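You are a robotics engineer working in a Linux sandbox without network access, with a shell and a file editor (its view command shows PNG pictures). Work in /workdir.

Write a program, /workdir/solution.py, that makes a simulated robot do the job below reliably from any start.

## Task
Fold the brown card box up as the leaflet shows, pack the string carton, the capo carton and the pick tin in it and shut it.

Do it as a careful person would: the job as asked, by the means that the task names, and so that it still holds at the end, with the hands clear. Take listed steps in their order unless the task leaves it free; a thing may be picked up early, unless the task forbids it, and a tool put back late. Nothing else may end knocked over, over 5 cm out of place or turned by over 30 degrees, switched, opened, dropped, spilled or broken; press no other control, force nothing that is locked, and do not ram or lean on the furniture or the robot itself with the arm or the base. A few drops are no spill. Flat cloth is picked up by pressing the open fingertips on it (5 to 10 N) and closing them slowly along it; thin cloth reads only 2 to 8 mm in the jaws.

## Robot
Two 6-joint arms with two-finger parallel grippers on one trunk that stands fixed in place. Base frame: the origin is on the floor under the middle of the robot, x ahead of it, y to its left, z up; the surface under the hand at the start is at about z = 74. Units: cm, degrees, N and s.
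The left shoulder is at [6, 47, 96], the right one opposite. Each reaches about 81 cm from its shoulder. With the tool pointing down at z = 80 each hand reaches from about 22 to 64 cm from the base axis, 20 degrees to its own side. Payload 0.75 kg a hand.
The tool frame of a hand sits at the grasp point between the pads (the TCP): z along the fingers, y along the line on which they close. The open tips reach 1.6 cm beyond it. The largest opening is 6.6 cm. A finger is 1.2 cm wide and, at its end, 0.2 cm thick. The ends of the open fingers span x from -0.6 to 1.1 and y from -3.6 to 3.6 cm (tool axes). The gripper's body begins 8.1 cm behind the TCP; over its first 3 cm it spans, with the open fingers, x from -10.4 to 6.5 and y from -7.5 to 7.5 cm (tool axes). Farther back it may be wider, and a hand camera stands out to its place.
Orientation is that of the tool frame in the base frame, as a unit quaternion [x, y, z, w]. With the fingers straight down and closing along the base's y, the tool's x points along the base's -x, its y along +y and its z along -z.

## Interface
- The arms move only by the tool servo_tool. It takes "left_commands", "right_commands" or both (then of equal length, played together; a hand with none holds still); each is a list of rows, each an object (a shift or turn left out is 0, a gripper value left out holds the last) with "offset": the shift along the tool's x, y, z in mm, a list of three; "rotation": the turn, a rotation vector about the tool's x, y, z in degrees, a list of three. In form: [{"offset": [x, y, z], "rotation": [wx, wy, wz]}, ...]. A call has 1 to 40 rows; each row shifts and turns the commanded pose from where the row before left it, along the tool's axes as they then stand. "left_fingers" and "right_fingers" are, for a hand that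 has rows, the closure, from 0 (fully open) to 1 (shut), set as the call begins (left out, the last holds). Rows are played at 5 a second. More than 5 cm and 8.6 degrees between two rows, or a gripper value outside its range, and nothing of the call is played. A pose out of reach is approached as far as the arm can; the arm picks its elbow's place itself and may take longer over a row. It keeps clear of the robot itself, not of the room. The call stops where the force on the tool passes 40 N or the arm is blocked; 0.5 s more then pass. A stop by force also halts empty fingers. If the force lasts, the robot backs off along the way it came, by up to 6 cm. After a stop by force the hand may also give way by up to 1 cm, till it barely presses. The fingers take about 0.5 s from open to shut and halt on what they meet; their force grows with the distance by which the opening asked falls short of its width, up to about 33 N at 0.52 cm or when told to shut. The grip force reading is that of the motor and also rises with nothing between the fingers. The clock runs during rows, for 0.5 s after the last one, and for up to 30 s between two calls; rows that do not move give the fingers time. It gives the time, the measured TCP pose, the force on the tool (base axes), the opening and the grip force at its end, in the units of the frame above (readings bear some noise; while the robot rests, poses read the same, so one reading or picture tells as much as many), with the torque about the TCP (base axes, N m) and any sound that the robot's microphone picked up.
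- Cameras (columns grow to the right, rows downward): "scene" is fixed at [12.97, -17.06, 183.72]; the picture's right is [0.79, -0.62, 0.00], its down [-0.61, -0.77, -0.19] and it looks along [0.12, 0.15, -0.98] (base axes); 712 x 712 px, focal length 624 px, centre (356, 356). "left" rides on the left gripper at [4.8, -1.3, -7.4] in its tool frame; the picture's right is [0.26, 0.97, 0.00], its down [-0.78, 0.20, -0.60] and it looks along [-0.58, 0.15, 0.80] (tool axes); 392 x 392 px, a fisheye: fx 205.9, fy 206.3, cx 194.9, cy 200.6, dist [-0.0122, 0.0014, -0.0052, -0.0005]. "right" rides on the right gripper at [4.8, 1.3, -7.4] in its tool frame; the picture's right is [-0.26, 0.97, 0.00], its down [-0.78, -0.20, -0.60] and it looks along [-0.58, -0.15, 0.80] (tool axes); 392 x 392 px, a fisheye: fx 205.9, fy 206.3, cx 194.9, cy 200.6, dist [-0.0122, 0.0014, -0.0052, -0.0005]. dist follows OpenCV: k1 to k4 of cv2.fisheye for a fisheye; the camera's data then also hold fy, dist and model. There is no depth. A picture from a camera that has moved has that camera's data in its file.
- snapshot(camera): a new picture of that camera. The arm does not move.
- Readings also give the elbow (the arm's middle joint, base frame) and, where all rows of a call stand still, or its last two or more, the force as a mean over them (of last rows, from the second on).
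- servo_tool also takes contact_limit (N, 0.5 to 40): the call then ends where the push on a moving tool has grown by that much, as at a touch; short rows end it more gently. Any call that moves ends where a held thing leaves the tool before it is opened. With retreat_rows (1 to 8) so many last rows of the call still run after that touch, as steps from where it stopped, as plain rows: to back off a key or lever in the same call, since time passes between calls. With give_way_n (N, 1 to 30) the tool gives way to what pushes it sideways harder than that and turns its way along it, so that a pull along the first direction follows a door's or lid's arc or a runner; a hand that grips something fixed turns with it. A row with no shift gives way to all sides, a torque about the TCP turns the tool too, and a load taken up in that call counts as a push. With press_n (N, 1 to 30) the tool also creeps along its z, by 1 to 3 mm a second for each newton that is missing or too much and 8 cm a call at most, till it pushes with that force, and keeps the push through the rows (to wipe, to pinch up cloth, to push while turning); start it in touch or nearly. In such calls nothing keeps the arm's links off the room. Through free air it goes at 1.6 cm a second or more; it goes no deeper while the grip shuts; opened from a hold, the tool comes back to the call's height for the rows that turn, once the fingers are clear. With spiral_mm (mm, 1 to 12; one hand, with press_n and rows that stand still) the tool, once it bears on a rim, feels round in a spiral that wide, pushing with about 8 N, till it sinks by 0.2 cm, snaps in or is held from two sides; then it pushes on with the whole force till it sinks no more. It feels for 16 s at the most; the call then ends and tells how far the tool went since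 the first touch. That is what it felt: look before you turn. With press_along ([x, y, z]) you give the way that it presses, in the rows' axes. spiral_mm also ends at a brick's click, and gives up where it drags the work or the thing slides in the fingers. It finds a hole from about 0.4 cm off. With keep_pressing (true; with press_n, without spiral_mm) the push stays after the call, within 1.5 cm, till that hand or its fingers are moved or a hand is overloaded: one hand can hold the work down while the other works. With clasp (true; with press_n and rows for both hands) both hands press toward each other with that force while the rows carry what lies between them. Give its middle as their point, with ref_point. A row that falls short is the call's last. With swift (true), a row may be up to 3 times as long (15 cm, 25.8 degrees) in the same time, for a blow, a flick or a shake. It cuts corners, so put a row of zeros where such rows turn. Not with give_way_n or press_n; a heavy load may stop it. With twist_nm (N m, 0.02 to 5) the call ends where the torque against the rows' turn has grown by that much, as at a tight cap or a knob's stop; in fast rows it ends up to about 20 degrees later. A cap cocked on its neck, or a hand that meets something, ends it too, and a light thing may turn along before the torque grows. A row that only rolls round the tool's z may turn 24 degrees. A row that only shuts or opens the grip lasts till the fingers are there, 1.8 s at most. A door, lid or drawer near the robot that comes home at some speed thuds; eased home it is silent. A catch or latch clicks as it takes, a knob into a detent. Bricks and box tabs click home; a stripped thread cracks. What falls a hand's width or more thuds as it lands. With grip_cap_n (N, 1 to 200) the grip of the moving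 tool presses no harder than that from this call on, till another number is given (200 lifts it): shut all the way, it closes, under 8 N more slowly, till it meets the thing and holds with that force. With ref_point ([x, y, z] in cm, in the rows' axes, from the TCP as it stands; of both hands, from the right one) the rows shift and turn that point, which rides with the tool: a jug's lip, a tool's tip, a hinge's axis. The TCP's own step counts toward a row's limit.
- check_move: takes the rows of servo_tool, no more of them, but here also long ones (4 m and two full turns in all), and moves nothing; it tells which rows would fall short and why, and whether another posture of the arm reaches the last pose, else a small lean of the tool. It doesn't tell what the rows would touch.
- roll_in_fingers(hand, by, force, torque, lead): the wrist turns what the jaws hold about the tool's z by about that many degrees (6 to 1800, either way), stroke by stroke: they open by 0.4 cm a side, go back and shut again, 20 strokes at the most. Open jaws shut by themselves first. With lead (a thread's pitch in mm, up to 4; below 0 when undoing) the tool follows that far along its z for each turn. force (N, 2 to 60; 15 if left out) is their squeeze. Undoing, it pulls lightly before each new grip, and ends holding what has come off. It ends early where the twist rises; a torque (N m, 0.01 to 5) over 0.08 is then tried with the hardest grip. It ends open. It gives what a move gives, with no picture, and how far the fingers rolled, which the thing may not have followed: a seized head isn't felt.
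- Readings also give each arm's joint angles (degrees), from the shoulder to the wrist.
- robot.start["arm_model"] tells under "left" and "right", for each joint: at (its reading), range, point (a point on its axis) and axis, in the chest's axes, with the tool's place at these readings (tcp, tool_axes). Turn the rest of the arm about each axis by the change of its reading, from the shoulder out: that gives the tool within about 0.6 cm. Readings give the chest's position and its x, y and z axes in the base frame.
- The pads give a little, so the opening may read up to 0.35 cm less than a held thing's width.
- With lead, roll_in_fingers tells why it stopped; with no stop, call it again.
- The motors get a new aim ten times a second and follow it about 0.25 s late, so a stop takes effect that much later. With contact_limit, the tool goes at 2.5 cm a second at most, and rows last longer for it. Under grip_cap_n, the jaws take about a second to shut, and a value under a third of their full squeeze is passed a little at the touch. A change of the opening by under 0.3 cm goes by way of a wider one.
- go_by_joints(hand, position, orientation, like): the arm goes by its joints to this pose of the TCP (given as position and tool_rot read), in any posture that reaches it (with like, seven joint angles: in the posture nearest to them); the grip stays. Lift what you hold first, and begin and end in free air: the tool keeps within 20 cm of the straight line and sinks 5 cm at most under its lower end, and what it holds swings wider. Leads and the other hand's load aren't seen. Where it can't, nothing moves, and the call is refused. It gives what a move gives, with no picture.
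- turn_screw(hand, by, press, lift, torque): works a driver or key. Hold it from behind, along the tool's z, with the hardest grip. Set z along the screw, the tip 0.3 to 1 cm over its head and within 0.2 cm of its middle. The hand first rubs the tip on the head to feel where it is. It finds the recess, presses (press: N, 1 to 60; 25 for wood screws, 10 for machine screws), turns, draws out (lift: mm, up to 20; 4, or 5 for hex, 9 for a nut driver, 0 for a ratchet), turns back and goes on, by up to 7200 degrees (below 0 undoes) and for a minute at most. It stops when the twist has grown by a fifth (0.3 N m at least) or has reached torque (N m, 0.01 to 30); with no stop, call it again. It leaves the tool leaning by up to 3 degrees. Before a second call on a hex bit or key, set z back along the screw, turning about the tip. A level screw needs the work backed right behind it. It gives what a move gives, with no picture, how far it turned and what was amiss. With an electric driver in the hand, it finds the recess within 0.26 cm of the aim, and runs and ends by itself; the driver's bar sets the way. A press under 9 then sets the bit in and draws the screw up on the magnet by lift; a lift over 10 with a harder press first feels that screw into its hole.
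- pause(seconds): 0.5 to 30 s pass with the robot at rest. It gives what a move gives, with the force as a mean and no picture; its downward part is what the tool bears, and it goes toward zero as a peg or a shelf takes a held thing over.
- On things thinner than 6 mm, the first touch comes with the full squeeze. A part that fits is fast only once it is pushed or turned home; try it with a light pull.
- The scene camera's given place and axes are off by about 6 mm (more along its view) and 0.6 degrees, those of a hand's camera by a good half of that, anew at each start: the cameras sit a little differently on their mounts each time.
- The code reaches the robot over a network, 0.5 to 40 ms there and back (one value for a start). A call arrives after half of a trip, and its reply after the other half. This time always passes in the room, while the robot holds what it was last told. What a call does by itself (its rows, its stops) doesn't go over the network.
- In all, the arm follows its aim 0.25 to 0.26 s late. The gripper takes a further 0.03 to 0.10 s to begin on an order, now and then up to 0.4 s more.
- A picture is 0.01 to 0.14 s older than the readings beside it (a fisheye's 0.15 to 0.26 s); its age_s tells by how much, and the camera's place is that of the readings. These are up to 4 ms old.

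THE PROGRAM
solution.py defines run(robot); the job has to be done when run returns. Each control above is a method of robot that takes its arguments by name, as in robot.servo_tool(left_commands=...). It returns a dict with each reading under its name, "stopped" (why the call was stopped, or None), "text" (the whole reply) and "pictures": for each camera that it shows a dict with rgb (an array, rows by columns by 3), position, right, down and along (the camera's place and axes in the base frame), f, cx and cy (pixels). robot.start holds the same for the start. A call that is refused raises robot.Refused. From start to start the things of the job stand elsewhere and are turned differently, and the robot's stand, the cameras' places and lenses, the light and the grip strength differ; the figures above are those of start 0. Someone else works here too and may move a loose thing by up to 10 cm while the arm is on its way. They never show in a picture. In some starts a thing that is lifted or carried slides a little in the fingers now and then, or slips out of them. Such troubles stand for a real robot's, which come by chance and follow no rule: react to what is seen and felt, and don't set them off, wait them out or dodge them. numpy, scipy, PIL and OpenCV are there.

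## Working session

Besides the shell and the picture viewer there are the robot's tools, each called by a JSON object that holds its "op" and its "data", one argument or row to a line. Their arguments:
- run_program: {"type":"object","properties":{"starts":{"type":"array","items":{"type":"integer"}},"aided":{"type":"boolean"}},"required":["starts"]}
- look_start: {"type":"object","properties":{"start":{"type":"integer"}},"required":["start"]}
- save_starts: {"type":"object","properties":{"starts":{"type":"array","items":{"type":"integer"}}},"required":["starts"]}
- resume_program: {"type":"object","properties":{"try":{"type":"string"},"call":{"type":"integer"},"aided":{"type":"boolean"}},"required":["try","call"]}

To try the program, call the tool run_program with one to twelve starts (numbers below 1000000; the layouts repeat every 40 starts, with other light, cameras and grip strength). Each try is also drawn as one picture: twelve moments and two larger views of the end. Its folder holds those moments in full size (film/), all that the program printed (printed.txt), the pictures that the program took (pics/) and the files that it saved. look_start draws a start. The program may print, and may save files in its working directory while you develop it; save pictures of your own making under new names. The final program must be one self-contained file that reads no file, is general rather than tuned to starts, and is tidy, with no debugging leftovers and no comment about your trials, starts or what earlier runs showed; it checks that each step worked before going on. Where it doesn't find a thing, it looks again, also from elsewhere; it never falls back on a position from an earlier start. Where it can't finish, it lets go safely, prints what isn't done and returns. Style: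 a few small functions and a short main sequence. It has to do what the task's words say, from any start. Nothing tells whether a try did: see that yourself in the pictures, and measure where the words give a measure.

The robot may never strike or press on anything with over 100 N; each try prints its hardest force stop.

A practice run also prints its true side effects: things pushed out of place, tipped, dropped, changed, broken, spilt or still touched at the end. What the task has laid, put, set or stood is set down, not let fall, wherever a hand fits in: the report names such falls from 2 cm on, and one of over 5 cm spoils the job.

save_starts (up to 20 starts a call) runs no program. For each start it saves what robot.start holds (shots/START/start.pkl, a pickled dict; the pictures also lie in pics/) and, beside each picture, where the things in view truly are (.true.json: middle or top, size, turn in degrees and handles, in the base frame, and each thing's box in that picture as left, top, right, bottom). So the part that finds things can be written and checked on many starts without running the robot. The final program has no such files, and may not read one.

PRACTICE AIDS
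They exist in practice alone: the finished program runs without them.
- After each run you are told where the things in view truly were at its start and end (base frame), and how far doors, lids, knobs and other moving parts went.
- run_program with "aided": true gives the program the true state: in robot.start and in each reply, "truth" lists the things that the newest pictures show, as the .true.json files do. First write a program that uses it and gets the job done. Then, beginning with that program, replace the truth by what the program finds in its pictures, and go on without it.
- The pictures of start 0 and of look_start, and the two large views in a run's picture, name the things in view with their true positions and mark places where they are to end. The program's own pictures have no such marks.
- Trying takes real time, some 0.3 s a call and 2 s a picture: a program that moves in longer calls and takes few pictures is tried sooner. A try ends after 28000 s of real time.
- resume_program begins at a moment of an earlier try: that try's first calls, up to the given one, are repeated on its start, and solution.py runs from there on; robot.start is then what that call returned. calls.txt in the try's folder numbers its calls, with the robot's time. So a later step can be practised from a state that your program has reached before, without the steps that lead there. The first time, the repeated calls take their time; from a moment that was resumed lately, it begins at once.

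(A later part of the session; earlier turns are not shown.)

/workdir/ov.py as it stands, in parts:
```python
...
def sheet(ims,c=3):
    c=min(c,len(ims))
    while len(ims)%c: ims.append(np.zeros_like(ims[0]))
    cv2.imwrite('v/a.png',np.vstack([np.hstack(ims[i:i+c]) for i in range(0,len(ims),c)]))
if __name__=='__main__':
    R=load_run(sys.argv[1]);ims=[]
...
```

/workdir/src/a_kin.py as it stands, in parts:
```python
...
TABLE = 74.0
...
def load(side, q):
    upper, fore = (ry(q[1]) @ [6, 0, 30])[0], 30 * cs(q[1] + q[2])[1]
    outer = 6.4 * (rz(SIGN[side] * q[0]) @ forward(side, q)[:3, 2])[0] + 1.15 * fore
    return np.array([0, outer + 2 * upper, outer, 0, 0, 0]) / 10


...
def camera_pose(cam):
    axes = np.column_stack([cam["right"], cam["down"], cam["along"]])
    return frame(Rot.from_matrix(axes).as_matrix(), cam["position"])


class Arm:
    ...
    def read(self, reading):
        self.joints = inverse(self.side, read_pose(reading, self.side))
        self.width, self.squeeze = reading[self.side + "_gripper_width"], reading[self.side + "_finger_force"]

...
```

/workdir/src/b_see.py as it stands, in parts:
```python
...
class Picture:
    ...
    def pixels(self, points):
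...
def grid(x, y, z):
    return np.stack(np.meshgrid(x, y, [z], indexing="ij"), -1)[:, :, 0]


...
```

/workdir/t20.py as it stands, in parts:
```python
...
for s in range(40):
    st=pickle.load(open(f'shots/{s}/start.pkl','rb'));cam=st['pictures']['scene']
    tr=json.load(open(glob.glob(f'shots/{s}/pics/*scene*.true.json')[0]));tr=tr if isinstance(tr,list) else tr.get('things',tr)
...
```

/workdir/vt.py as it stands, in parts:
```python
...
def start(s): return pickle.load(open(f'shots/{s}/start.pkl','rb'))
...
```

View /workdir/runs/070_start13/film.png

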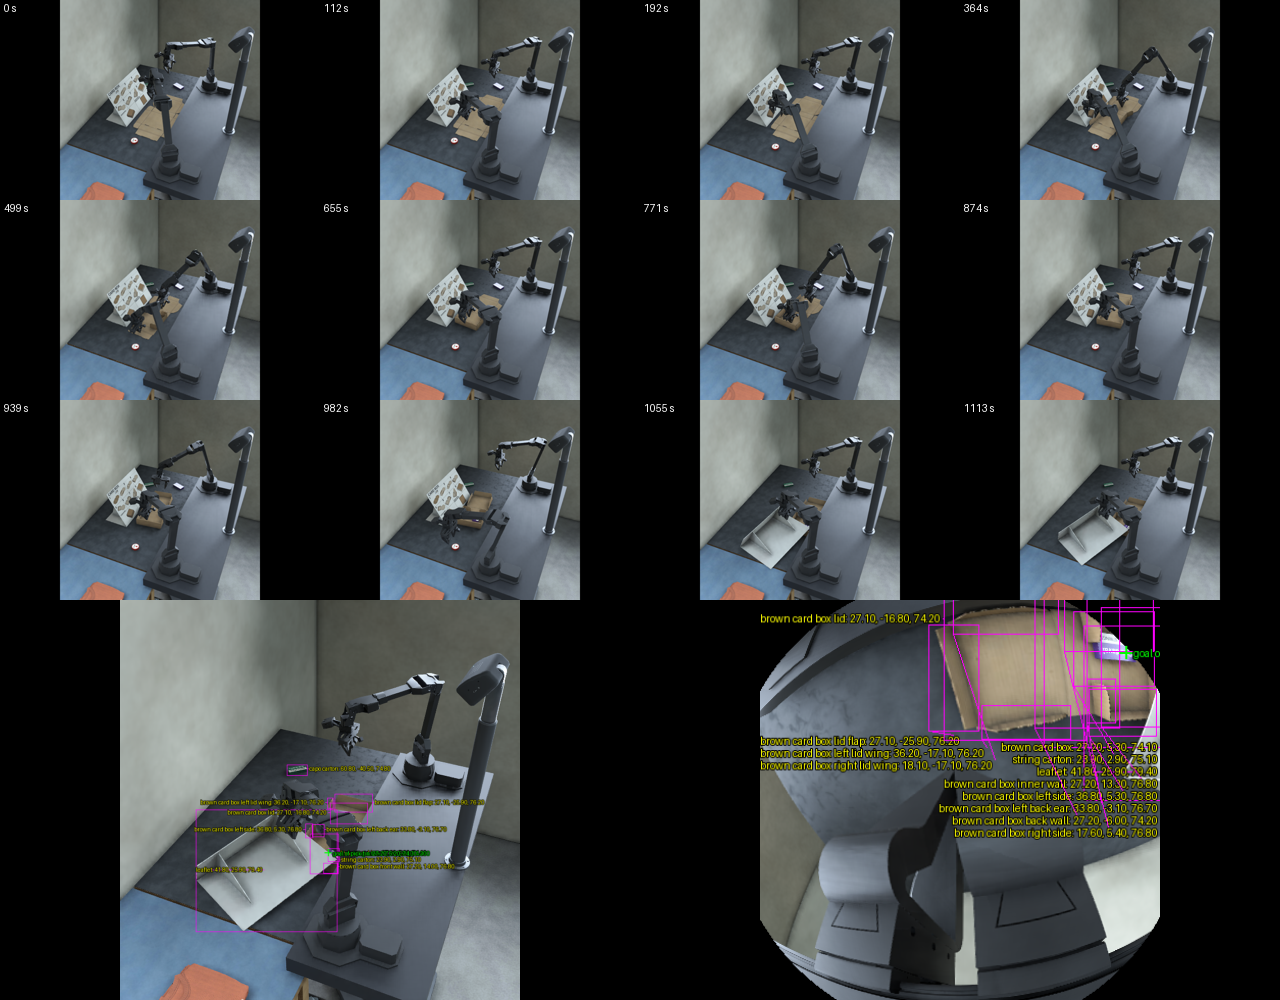

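```bash
cd /workdir; ./L 070_start13 1 | grep -i "locate"; ./L 070_start13 11 | head -32 | cut -c1-190; echo; ./L 070_start24 14 | head -24 | cut -c1-215
```

```text
51 locate string carton scene False
52 locate string carton left False
53 locate string carton right True [ 33.66 -50.07  74.88] 157 err [-0.64 -0.97] 0
51 locate capo carton scene False
52 locate capo carton left False
53 locate capo carton right False
55 locate capo carton scene False
56 locate capo carton left False
57 locate capo carton right True [ 60.05 -40.86  74.88] 42 err [-0.45  0.04] 0
59 locate pick tin scene True [40.19 28.02 74.88] 0 err [-0.21  0.02] 78
61 locate pick tin left True [40.15 28.04 74.88] 0 err [-0.25  0.04] 78
--- 11 pack capo carton
458 withdraw:613 R[10.83 23.95 24.07][11.44 29.7 24.04] e[-0.03 -0.02 0.2] F[-5 -4 1] w5.78/0  
460 LOOK shift_box:792 n=399 moved[-0.03 -0.01  0.06] err[-0.43  0.06  0.08] cpu0.9 
459 locate capo carton scene False
460 locate capo carton left False
461 locate capo carton right False
462 find:807 L[0.95 -48.85 21.9][1.64 -42.29 21.88] e[-0.15 -0.02 0.03] F[-1 1 2] w6.60/0 R[10.7 42.64 22.01][11.43 49.17 21.96] e[-0.12 -0.02 0.13] F[0 -1 2] w6.57/0  
463 locate capo carton scene False
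464 locate capo carton left False
465 locate capo carton right True [ 59.99 -40.9   74.88] 42 err [-0.51 -0.  ] 0
466 pick:839 R[-15.39 41.4  8.49][-19.18 46.76  8.46] e[-0.11 0.26 0.12] F[12 1 0] w6.57/0  
467 locate capo carton right True [ 60.02 -40.87  74.88] 42 err [-0.48  0.03] 0
468 pick:841 R[-15.51 41.42  2.97][-19.31 46.78  2.96] e[-0.2  0.3  0.11] F[-3 2 3] w6.57/0  
469 settle:318 R[-15.3  41.18  2.87][-19.11 46.53  2.91] e[0.  0.04 0.03] F[-11  1 -4] w6.57/0  
470 pick:843 R[-15.26 41.12  0.47][-19.07 46.47  0.5] e[0.04 -0.02 0.12] F[-1 -1 2] w6.57/0  
471 pick:844 R[-15.83 42.12  0.27][-18.1  45.31  0.27] e[0.23 -0.1 -0.09] F[7 1 4] w3.91/16   capo[ 60.3 -40.7  74.9]y-138
472 pack:920 R[-1.84 3.12 7.19][-5.75 3.14 7.22] e[-0.08 0.13 0.21] F[12 13 1] w3.91/16   box(27.2,5.3,180,0) stri[23.9  2.9 75.1]y-89 capo[42.7 -1.8 81.9]y-84t1
474 LOOK pack:921 n=124 moved[-6.88  4.47 -9.91] err[ 4.19  0.04 -3.83] cpu2.4 
475 put:853 R[-4.76 4.28 6.79][-8.67 4.5  6.88] e[-3.01 1.39 0.19] F[-11 -8  2] w3.91/16  fs=92 box(27.2,5.4,180,0) capo[38.1  0.5 81.6]y-97t2
476 settle:318 R[-4.64 4.32 6.81][-8.55 4.52 6.88] e[-2.9  1.42 0.2] F[-6 11 1] w3.92/16   box(27.1,5.4,180,0)
477 settle:318 R[-4.56 4.29 6.85][-8.51 4.5  6.91] e[-2.84 1.39 0.24] F[-5 15 0] w3.96/16  
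478 settle:318 R[-4.11 4.11 6.52][-8.06 4.3  6.53] e[-2.4  1.2 -0.11] F[-19 -8  1] w3.95/17   capo[37.5  0.8 81.3]y-99t5
479 put:855 R[2.53 1.24 1.05][-1.37 0.97 0.91] e[4.25 -1.87 0.35] F[0 1 8] w3.91/16   box(27.2,5.4,180,0) capo[31.1  4.4 76. ]y-90t11
480 put:853 R[-28.67 39.52  6.19][-31.59 42.11  6.01] e[1.48 -3.35 -0.76] F[8 2 2] w3.91/16   capo[ 59.4 -37.3  80.9]y-135t9
481 settle:318 R[-29.87 40.5  7.03][-32.75 43.14  6.96] e[0.35 -2.36 0.14] F[9 2 -1] w3.91/16   capo[ 60.5 -38.3  81.8]y-136t10
482 settle:318 R[-29.95 41.72  6.63][-32.78 44.41  6.62] e[0.28 -1.13 -0.23] F[-15 -3 -2] w3.91/16   capo[ 60.5 -39.6  81.4]y-137t9
483 settle:318 R[-30.22 42.62  7.05][-33.02 45.34  7.04] e[0.03 -0.22 0.19] F[-1 0 -5] w3.91/16   capo[ 60.7 -40.5  81.8]y-137t9
484 put:855 R[-30.3  42.68  0.69][-33.11 45.4  0.7] e[-0.05 -0.15 0.33] F[-2 -2 5] w3.91/16   capo[ 60.7 -40.6  75.5]y-137t9
485 settle:318 R[-30.34 42.67  0.58][-33.14 45.4  0.59] e[-0.09 -0.16 0.23] F[11 1 5] w3.91/16  
486 put:859 R[-29.88 42.4  0.17][-33.33 45.77  0.15] e[0.04 -0.11 -0.2] F[3 0 2] w4.82/0   capo[ 60.8 -40.5  74.8]y-137
487 rise:329 R[-29.83 42.41  9.16][-33.28 45.77  9.14] e[0.05 0.  -0.01] F[1 0 -4] w4.82/0  
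  SNAG 487 Snag('something is in the way of the capo carton') ['pack:922', 'put:857', 'expect:31']

--- 14 shut_lid
555 LOOK shut_lid:1287 n=510 moved[-0.    0.   -0.01] err[ 0.32 -0.45 -0.76] back 44.9/43.9 lid 25.2/25.9 cpu4.2 
556 tuck_flap:1262 L[-0.14 -10.95  2.47] e[-0.12 0.05 -0.02] F[3 -4 4] w0.00/16 R[0.05 24.89 5.34][0.04 29.09 1.55] e[0.04 -0.09 0.12] F[6 1 4] w5.65/0  
558 LOOK tuck_flap:1263 n=455 moved[-0.    0.25  0.05] err[ 0.32 -0.19 -0.71] cpu2.3 
559 tuck_flap:1264 L[-0.05 -9.01 2.48] e[-0.03 -0.02 -0.02] F[2 -5 4] w0.00/16  
560 tuck_flap:1265 R[-0.92 5.62 6.69][-0.83 9.8  2.96] e[-0.85 1.14 -0.3] F[5 8 6] w5.60/0  nbe=92 back=91 lid=66 fbe=92 box(37.8,1.5,189,0) stri[34.8 -1.7 75.1]y99 capo[41.8 -0.8 75.1]y98 pick[39.6  6.3 75.1]y45
561 settle:318 R[-0.17 4.44 6.99][-0.13 8.63 3.24] e[-0.14 -0.05 -0.01] F[-2 4 -2] w5.63/0  lid=68 top=79 inner=100 box(37.7,1.5,187,0)
562 settle:318 R[0.02 4.37 7.1][0.01 8.58 3.29] e[0.01 -0.1  0.07] F[-8 -2 -2] w5.67/1   box(37.6,1.5,187,0) stri[34.4 -1.7 75.1]y97 capo[41.5 -0.9 75.1]y97
563 settle:318 R[0.08 4.4 7.06][0.08 8.61 3.27] e[0.08 -0.08 0.04] F[-8 -2 -3] w5.67/1  
564 tuck_flap:1267 L[0.1 -13.96 11.15] e[0.11 0.04 0.16] F[-2 2 -5] w0.00/16   box(37.5,1.5,187,0)
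566 LOOK tuck_flap:1269 n=498 moved[ 0.17  0.21 -0.21] err[ 0.39 -0.39 -0.92] cpu1.9 
567 tuck_flap:1271 L[-0.05 -9.75 10.34] e[-0.03 -0.05 0.14] F[5 -5 3] w0.00/16  
568 tuck_flap:1271 L[-0.11 -8.79 9.34] e[-0.09 0.11 0.04] F[4 -5 4] w0.00/16  flap=69 lid=67
569 tuck_flap:1271 L[-0.15 -7.75 8.68] e[-0.13 0.04 0.03] F[4 -7 4] w0.00/17  flap=92 fbe=91
570 tuck_flap:1271 L[-0.17 -6.71 8.43] e[-0.15 -0.02 -0.02] F[4 -8 4] w0.00/16  flap=112
571 tuck_flap:1273 R[0.04 4.13 6.87][-0.01 8.38 2.99] e[0.01 -0.22 0.19] F[7 11 9] w5.76/3 L[-0.31 -6.54 7.32] e[-0.29 -0.15 -0.08] F[4 -8 4] w0.00/16  back=89 flap=123 lid=71 box(37.8,2.0,187,0) stri[34.6 -1.2 75.1
572 tuck_flap:1273 R[0.  4.06 6.82][-0.05 8.31 2.92] e[-0.03 -0.29 0.58] F[4 6 10] w5.77/4 L[-0.02 -6.55 6.47] e[-0.01 0.14 0.06] F[-1 -1 3] w0.00/16  back=90 box(37.8,2.0,186,0)
573 tuck_flap:1274 L[0.02 -10.92  8.01] e[0.02 0.07 0.01] F[-4 4 -5] w0.00/16  flap=68 lid=75
574 tuck_flap:1275 L[0.07 -5.88 10.96] e[0.06 0.11 -0.05] F[5 -6 1] w0.00/17  
575 tuck_flap:1277 L[-0.12 -6.  6.96] e[-0.11 -0.  -0.04] F[-1 0 6] w0.00/16  flap=55 lid=84 box(37.7,2.3,186,0) stri[34.5 -0.9 75.1]y96 capo[41.6 -0.2 75.1]y96 pick[39.6  7.  75.1]y43
576 tuck_flap:1277 L[-0.13 -5.97 6.28] e[-0.11 0.02 0.28] F[2 -3 9] w0.00/16  flap=33 lid=87 fbe=90
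577 tuck_flap:1277 L[-0.16 -5.87 5.92] e[-0.14 0.11 0.46] F[1 -3 13] w0.00/17  back=88 flap=12 lid=90
578 tuck_flap:1277 L[-0.14 -5.85 5.8] e[-0.13 0.13 0.34] F[1 -4 15] w0.00/16  flap=-5
579 tuck_flap:1278 R[0.71 7.28 9.27][0.61 11.43 5.5] e[0.64 -0.73 0.26] F[-5 -3 -3] w5.61/0  flap=-20 lid=91 fs=89
```

```bash
cd /workdir; for s in 18 4 15 14 2 31; do echo == $s; ./L 070_start$s 14 | grep -A9 "tuck_flap:1271" | tail -10 | head -8 | sed 's/stri\[.*//; s/tuck_flap://; s/box(.*//' | cut -c1-200; done
```

```text
== 18
656 1271 L[-0.17 -6.95 8.25] e[-0.17 -0.25 -0.2] F[4 -8 3] w0.00/9  flap=108
657 1273 R[0.1 4.36 6.82][0.07 8.57 2.98] e[0.08 -0.02 0.17] F[7 8 8] w5.70/2 L[-0.28 -6.71 7.22] e[-0.27 -0.3 -0.17] F[2 -7 2] w0.00/8  flap=118 lid=70 
658 1273 R[0.04 4.24 6.53][-0.01 8.5  2.65] e[0.01 -0.11 0.31] F[4 6 8] w5.76/3 L[-0.09 -6.79 6.21] e[-0.09 -0.08 -0.18] F[-1 -1 2] w0.00/8  flap=119 lid=74 
659 1274 L[-0.02 -10.94  7.79] e[-0.02 0.06 -0.21] F[-3 4 -4] w0.00/8  flap=97 
660 1275 L[0.16 -5.97 11.01] e[0.17 0.02 0.] F[5 -5 0] w0.00/8  
661 1277 L[0.05 -5.94 6.77] e[0.04 0.07 -0.23] F[-1 1 3] w0.00/8  flap=93 lid=86 back=89 pick[39.6  6.2 75.1]y30
662 1277 L[0.  -5.94 5.75] e[0.  0.07 -0.24] F[-2 2 3] w0.00/8  flap=90 lid=90 
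663 1277 L[0.  -6.05 5.17] e[0.01 -0.04 -0.27] F[-2 1 5] w0.00/8  flap=88 lid=92 nbe=92
== 4
618 1271 L[0.12 -6.59 8.4] e[0.12 0.11 -0.04] F[5 -9 3] w0.01/16  flap=115 
619 1273 R[0.35 4.36 6.79][0.26 8.66 2.95] e[0.3 0.02 0.16] F[7 10 11] w5.77/5 L[0.07 -6.42 7.18] e[0.07 -0.01 -0.2] F[5 -8 4] w0.01/16  lid=72 flap=122 
620 1273 R[0.26 4.26 6.54][0.2 8.55 2.7] e[0.23 -0.08 0.35] F[8 10 11] w5.76/5 L[-0.  -6.45 6.34] e[-0.  0.25 -0.06] F[-1 -1 3] w0.01/16  lid=75 flap=124 
621 1274 L[0.08 -10.76  8.05] e[0.09 0.24 0.05] F[-4 5 -4] w0.01/17  lid=76 flap=97 
622 1275 L[0.31 -5.61 11.1] e[0.3 0.38 0.09] F[5 -6 1] w0.01/16  
623 1277 L[0.18 -5.71 6.91] e[0.19 0.28 -0.09] F[-1 1 4] w0.01/17  lid=86 flap=93 back=89 
624 1277 L[0.19 -5.72 5.7] e[0.19 0.28 -0.3] F[-1 0 4] w0.01/16  lid=91 flap=89 
625 1277 L[0.26 -5.84 5.] e[0.25 0.17 -0.45] F[0 0 4] w0.01/17  lid=93 flap=87 nbe=93 fbe=92 capo[41.9 -1.3 75.1]y95 pick[39.8  6.2 75.1]y37
== 15
538 1271 L[-0.12 -6.98 8.35] e[-0.12 -0.28 -0.09] F[5 -12  4] w0.01/8  lid=75 flap=109 back=88 
539 1273 R[0.45 4.63 6.32][0.43 8.86 2.59] e[0.42 0.24 -0.27] F[9 11 10] w5.64/1 L[-0.28 -6.81 7.18] e[-0.28 -0.4 -0.21] F[4 -12  4] w0.01/8  lid=80 flap=120 back=87 
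540 1273 R[0.28 4.5 6.09][0.23 8.74 2.34] e[0.23 0.12 -0.05] F[8 10 10] w5.66/2 L[-0.46 -6.94 6.4] e[-0.45 -0.25 0.] F[-1 -5 2] w0.01/8  lid=84 flap=123 fbe=89 nbe=90 
541 1274 L[-0.12 -10.87  8.18] e[-0.13 0.13 0.18] F[-5 5 -5] w0.01/8  flap=93 
542 1275 L[0.17 -5.84 11.2] e[0.16 0.15 0.19] F[4 -6 0] w0.01/8   
543 1277 L[0.09 -5.94 6.97] e[0.09 0.06 -0.03] F[1 -2 1] w0.01/8  lid=87 flap=91 
544 1277 L[0.13 -5.9  5.96] e[0.12 0.09 -0.04] F[-3 1 4] w0.01/8  lid=91 flap=89 
545 1277 L[0.24 -6.03 5.18] e[0.22 -0.02 -0.27] F[1 -1 3] w0.01/9  lid=93 flap=87 back=88 fbe=91
== 14
618 1271 R[-0.07 -6.62 8.48] e[-0.07 0.08 0.03] F[6 -8 2] w0.00/4  flap=113
619 1273 L[0.02 8.69 2.93][0.03 4.41 6.77] e[0.02 0.06 0.13] F[7 10 9] w5.75/4 R[-0.24 -6.48 7.35] e[-0.23 -0.08 -0.04] F[4 -7 3] w0.00/4  lid=71 flap=122 
620 1273 L[-0.07 8.58 2.65][-0.05 4.3  6.5] e[-0.06 -0.04 0.3] F[6 10 10] w5.75/4 R[-0.23 -6.57 6.55] e[-0.22 0.13 0.14] F[-2 -1 2] w0.00/4  lid=74 flap=124 
621 1274 R[-0.07 -10.83  8.11] e[-0.06 0.17 0.11] F[-5 4 -4] w0.00/4  flap=97 
622 1275 R[0.19 -5.8 11.09] e[0.18 0.19 0.08] F[6 -6 1] w0.00/4   
623 1277 R[0.03 -5.79 7.22] e[0.03 0.21 0.21] F[-2 1 4] w0.00/4  lid=83 fbe=90 flap=95 
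624 1277 R[0.11 -5.94 6.02] e[0.11 0.06 0.03] F[0 -1 3] w0.00/4  lid=88 flap=92 
625 1277 R[0.17 -6.  5.28] e[0.17 0.01 -0.17] F[0 1 4] w0.00/4  lid=91 flap=89
== 2
720 1271 L[0.15 -6.29 8.55] e[0.15 0.41 0.09] F[4 -5 2] w0.00/16   pick[42.7  5.7 75.1]y44
721 1273 R[0.09 4.26 6.75][0.1 8.44 2.94] e[0.1 -0.12 0.11] F[6 5 4] w5.65/1 L[0.02 -6.08 7.26] e[0.02 0.32 -0.14] F[4 -4 3] w0.00/16  lid=76 
722 1273 R[0.03 4.22 6.41][0.04 8.39 2.6] e[0.04 -0.16 0.22] F[6 5 5] w5.65/1 L[0.33 -6.13 6.44] e[0.32 0.58 0.04] F[-2 1 3] w0.00/16  lid=80 
723 1274 L[0.02 -10.82  7.88] e[0.02 0.18 -0.11] F[-5 5 -5] w0.00/16   pick[42.7  6.1 75.1]y44
724 1275 L[-0.13 -6.37 10.63] e[-0.13 -0.37 -0.37] F[7 -10  2] w0.00/16  nbe=89 back=86 flap=-118 fbe=89 
725 1277 L[-0.29 -6.43 6.61] e[-0.29 -0.42 -0.39] F[1 -4 4] w0.00/16  back=88 flap=-140 lid=93 
726 1277 L[-0.34 -6.33 6.02] e[-0.34 -0.33 0.02] F[2 -7 11] w0.00/16  lid=95 
727 1277 L[-0.37 -6.25 6.] e[-0.37 -0.26 0.55] F[8 -15 20] w0.00/16  
== 31
623 1271 L[-0.23 -6.49 8.61] e[-0.22 0.2  0.15] F[4 -8 3] w0.01/26  flap=111
624 1273 R[-0.03 4.53 6.92][-0.05 8.74 3.09] e[-0.04 0.16 0.28] F[2 9 11] w5.69/4 L[-0.3 -6.38 7.47] e[-0.29 0.01 0.06] F[3 -8 3] w0.01/26  lid=69 flap=120 
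625 1273 R[-0.09 4.28 6.65][-0.1  8.49 2.8] e[-0.08 -0.08 0.44] F[1 6 9] w5.70/4 L[-0.08 -6.54 6.55] e[-0.07 0.15 0.14] F[-1 0 3] w0.01/26  lid=72 flap=123 
626 1274 L[0.01 -10.83  8.08] e[0.01 0.17 0.07] F[-4 3 -5] w0.01/26  lid=74 flap=97
627 1275 L[0.02 -5.89 11.2] e[0.  0.1 0.18] F[5 -5 0] w0.01/26  
628 1277 L[-0.06 -5.9  7.08] e[-0.06 0.1  0.08] F[-1 1 5] w0.01/26  lid=84 flap=94 fbe=90 
629 1277 L[-0.03 -5.96 5.89] e[-0.03 0.03 -0.11] F[-2 0 4] w0.01/26  lid=89 flap=91 fs=89
630 1277 L[-0.04 -5.98 5.28] e[-0.04 0.02 -0.17] F[-1 1 2] w0.01/26  lid=92 flap=89
```

```bash
cd /workdir; ./L 070_start13 11 | tail -n +33 | grep "LOOK\|slide_box\|resume" | head -8 | cut -c1-200; python3 ov.py 070_start13 473 474 495 496 497
```

```text
497 LOOK shift_box:792 n=83 moved[-0.96 -0.02  2.23] err[ 3.23 -0.08 -1.6 ] cpu2.5 
498 slide_box:776 L[-6.62 -2.82 8.] e[0. 0. 0.] F[-1 0 1] w0.00/0 R[-2.78 26.27 2.25] e[0. 0. 0.] F[0 1 -4] w0.00/2  top=90 box(27.2,5.3,180,1)
  SNAG 498 Snag('stopped in row 12 (left hand): the force on the tool passed its limit at 50 N (the readings are from after the stop); the commanded pose is now  ['pack:915', 'shift_box:796', 'slide_b
511 LOOK shift_box:792 n=68 moved[ 1.11 -0.13 -2.4 ] err[ 4.34 -0.11 -4.  ] cpu2.3 
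512 slide_box:776 L[-4.6 -3.35 8.3] e[0. 0. 0.] F[1 0 2] w0.00/0 R[-2.76 26.23 2.68] e[0. 0. 0.] F[1 1 -4] w0.00/2  
  SNAG 512 Snag('stopped in row 12 (left hand): the force on the tool passed its limit at 44 N (the readings are from after the stop); the commanded pose is now  ['pack:915', 'shift_box:796', 'slide_b
525 LOOK shift_box:792 n=64 moved[-0.13 -0.03  0.18] err[ 4.21 -0.14 -3.82] cpu2.1 
526 slide_box:776 L[-4.42 -3.3  8.4] e[0. 0. 0.] F[-2 2 1] w0.00/0 R[-2.79 26.27 3.01] e[0. 0. 0.] F[1 0 -5] w0.00/2  
```

View /workdir/v/a.png

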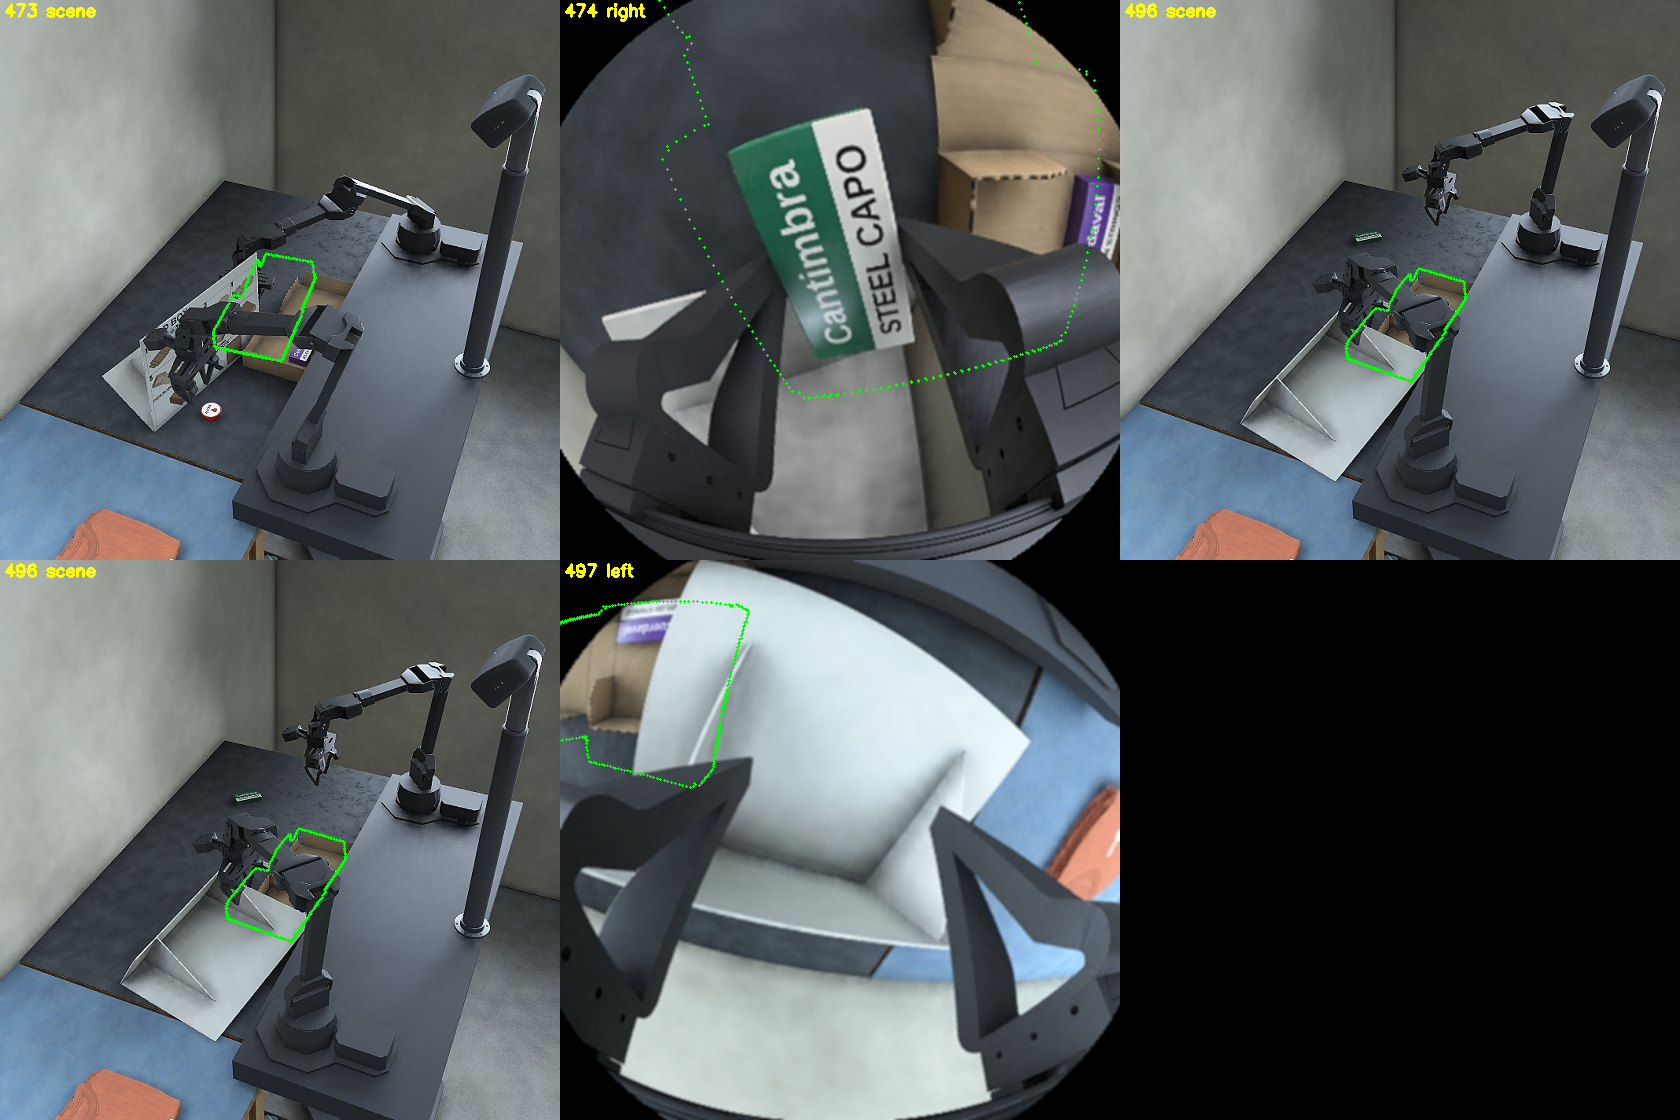

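```bash
cd /workdir; cat > t21.py <<'E'
import glob,json,numpy as np
for s in range(40):
    T={}
    for f in glob.glob(f'shots/{s}/pics/*.true.json'):
        tr=json.load(open(f));tr=tr if isinstance(tr,list) else tr.get('things',tr)
        for t in tr:T[t['name']]=t
    L=T.get('leaflet')
    if not L: print(s,'no leaflet',[ (n[:4],T[n]['centre'][:2]) for n in ('string carton','capo carton','pick tin') if n in T]);continue
    a=np.radians(L['yaw']);ex=np.array([np.cos(a),np.sin(a)]);ey=np.array([-ex[1],ex[0]]);c=np.array(L['centre'][:2])
    o=f"{s} L({c[0]:.0f},{c[1]:.0f},{L['yaw']+90:.0f}) "
    if s==0: print(L)
    for n in ('string carton','capo carton','pick tin'):
        if n in T:
            p=np.array(T[n]['centre'][:2]);d=p-c
            o+=f" {n[:4]}({p[0]:.0f},{p[1]:.0f}) side{abs(d@ex)-21:.0f} front{-(d@ey)-7.4:.0f}"+('  ' if max(abs(d@ex)-21,-(d@ey)-7.4)>14 else '**')
    print(o)
E
python3 t21.py
```

```text
0 no leaflet [('stri', [43.3, -36.3]), ('capo', [38.9, -47.2]), ('pick', [26.8, 33.0])]
1 no leaflet [('stri', [35.3, -41.7]), ('capo', [63.2, -30.3]), ('pick', [44.2, 36.2])]
2 no leaflet [('stri', [66.7, -38.9]), ('capo', [38.4, -46.3]), ('pick', [47.9, 29.0])]
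3 no leaflet [('stri', [37.6, -41.6]), ('capo', [56.2, -35.4]), ('pick', [35.1, 37.0])]
4 no leaflet [('stri', [50.8, -34.4]), ('capo', [67.0, -21.2]), ('pick', [33.1, 35.5])]
5 no leaflet [('stri', [34.1, -38.1]), ('capo', [47.9, -42.6]), ('pick', [24.9, 46.1])]
6 no leaflet [('stri', [36.9, -52.9]), ('capo', [46.2, -34.5]), ('pick', [25.7, 21.6])]
7 no leaflet [('stri', [35.2, -39.5]), ('capo', [53.0, -31.2]), ('pick', [37.0, 47.1])]
8 no leaflet [('stri', [48.1, -27.6]), ('capo', [59.0, -16.0]), ('pick', [30.6, 43.7])]
9 no leaflet [('stri', [38.8, -42.3]), ('capo', [50.7, -30.0]), ('pick', [46.1, 31.6])]
10 no leaflet [('stri', [37.7, -40.8]), ('capo', [44.6, -22.3]), ('pick', [24.9, 45.1])]
11 no leaflet [('stri', [41.0, -37.5]), ('capo', [52.6, -52.4]), ('pick', [36.6, 37.0])]
12 no leaflet [('stri', [29.4, -37.2]), ('capo', [44.6, -49.7]), ('pick', [32.0, 29.3])]
13 L(61,-5,-3)  stri(34,-49) side25 front17   capo(60,-41) side15 front-9   pick(40,28) side11 front15  
14 no leaflet [('stri', [45.7, -42.0]), ('capo', [44.6, -32.0]), ('pick', [24.2, 37.5])]
15 no leaflet [('stri', [30.9, -48.1]), ('capo', [41.5, -27.8]), ('pick', [33.8, 45.8])]
16 no leaflet [('stri', [37.2, -41.7]), ('capo', [51.8, -40.0]), ('pick', [48.0, 35.5])]
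17 no leaflet [('stri', [30.4, -46.6]), ('capo', [49.8, -31.0]), ('pick', [29.3, 28.6])]
18 no leaflet [('stri', [27.0, -51.3]), ('capo', [48.4, -31.4]), ('pick', [35.8, 31.8])]
19 L(61,8,-4)  stri(36,-24) side13 front15   capo(50,-24) side11 front1** pick(40,52) side21 front17  
20 no leaflet [('stri', [27.5, -39.1]), ('capo', [45.3, -47.3]), ('pick', [44.2, 38.2])]
21 no leaflet [('stri', [37.9, -32.8]), ('capo', [52.4, -17.4]), ('pick', [42.3, 43.7])]
22 no leaflet [('stri', [40.4, -41.7]), ('capo', [54.6, -21.8]), ('pick', [36.2, 32.9])]
23 no leaflet [('stri', [52.8, -41.9]), ('capo', [53.7, -24.2]), ('pick', [70.0, 39.7])]
24 no leaflet [('stri', [45.9, -46.4]), ('capo', [24.8, -44.6]), ('pick', [35.9, 42.7])]
25 no leaflet [('stri', [33.0, -28.5]), ('capo', [52.5, -23.6]), ('pick', [29.6, 43.8])]
26 no leaflet [('stri', [23.2, -53.2]), ('capo', [28.8, -42.9]), ('pick', [36.5, 20.4])]
27 no leaflet [('stri', [51.5, -25.8]), ('capo', [51.9, -37.3]), ('pick', [41.5, 39.9])]
28 no leaflet [('stri', [46.0, -31.4]), ('capo', [50.9, -19.6]), ('pick', [39.6, 38.3])]
29 no leaflet [('stri', [54.3, -20.3]), ('capo', [52.0, -8.4]), ('pick', [53.6, 45.4])]
30 L(65,-12,2)  stri(30,-41) side7 front28   capo(46,-42) side8 front12** pick(25,31) side24 front31  
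31 no leaflet [('stri', [37.1, -27.7]), ('capo', [55.6, -34.3]), ('pick', [48.2, 48.0])]
32 no leaflet [('stri', [36.6, -40.9]), ('capo', [50.9, -27.3]), ('pick', [30.6, 34.7])]
33 no leaflet [('stri', [42.5, -31.8]), ('capo', [33.1, -39.9]), ('pick', [51.2, 41.5])]
34 no leaflet [('stri', [44.8, -37.2]), ('capo', [37.6, -51.5]), ('pick', [35.6, 36.2])]
35 no leaflet [('stri', [32.4, -48.0]), ('capo', [52.2, -35.0]), ('pick', [48.2, 25.0])]
36 no leaflet [('stri', [59.7, -32.6]), ('capo', [42.4, -39.0]), ('pick', [32.0, 32.2])]
37 no leaflet [('stri', [31.0, -29.7]), ('capo', [46.9, -39.0]), ('pick', [56.1, 33.5])]
38 no leaflet [('stri', [35.8, -46.1]), ('capo', [61.1, -33.5]), ('pick', [55.9, 41.8])]
39 no leaflet [('stri', [24.2, -55.7]), ('capo', [36.2, -48.0]), ('pick', [26.6, 26.7])]
```

```bash
cd /workdir; cat > t22.py <<'E'
import sys,pickle
exec(open('ov.py').read().split("if __name__")[0])
ims=[]
for s in map(int,sys.argv[1:]):
    cam=pickle.load(open(f'shots/{s}/start.pkl','rb'))['pictures']['scene'];p=Picture(cam,camera_pose(cam))
    g=grid(np.arange(85,25,-0.3),np.arange(58,-58,-0.3),TABLE)
    im=cv2.remap(np.ascontiguousarray(cam['rgb'][...,::-1]),np.float32(p.pixels(g)),None,cv2.INTER_LINEAR)
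    for x in range(30,85,10):
        for y in range(-50,60,10): cv2.circle(im,(int((58-y)/0.3),int((85-x)/0.3)),2 if x==50 or y==0 else 1,(0,255,255),-1)
    cv2.putText(im,str(s),(4,20),0,0.7,(0,0,255),2);ims.append(im)
sheet(ims,4)
E
python3 t22.py 8 29 21 28 22 25 19 4 30 1 36 38 7 17 18 27 5 6 15 26 39 23 35 37
```

```text
(no output)
```

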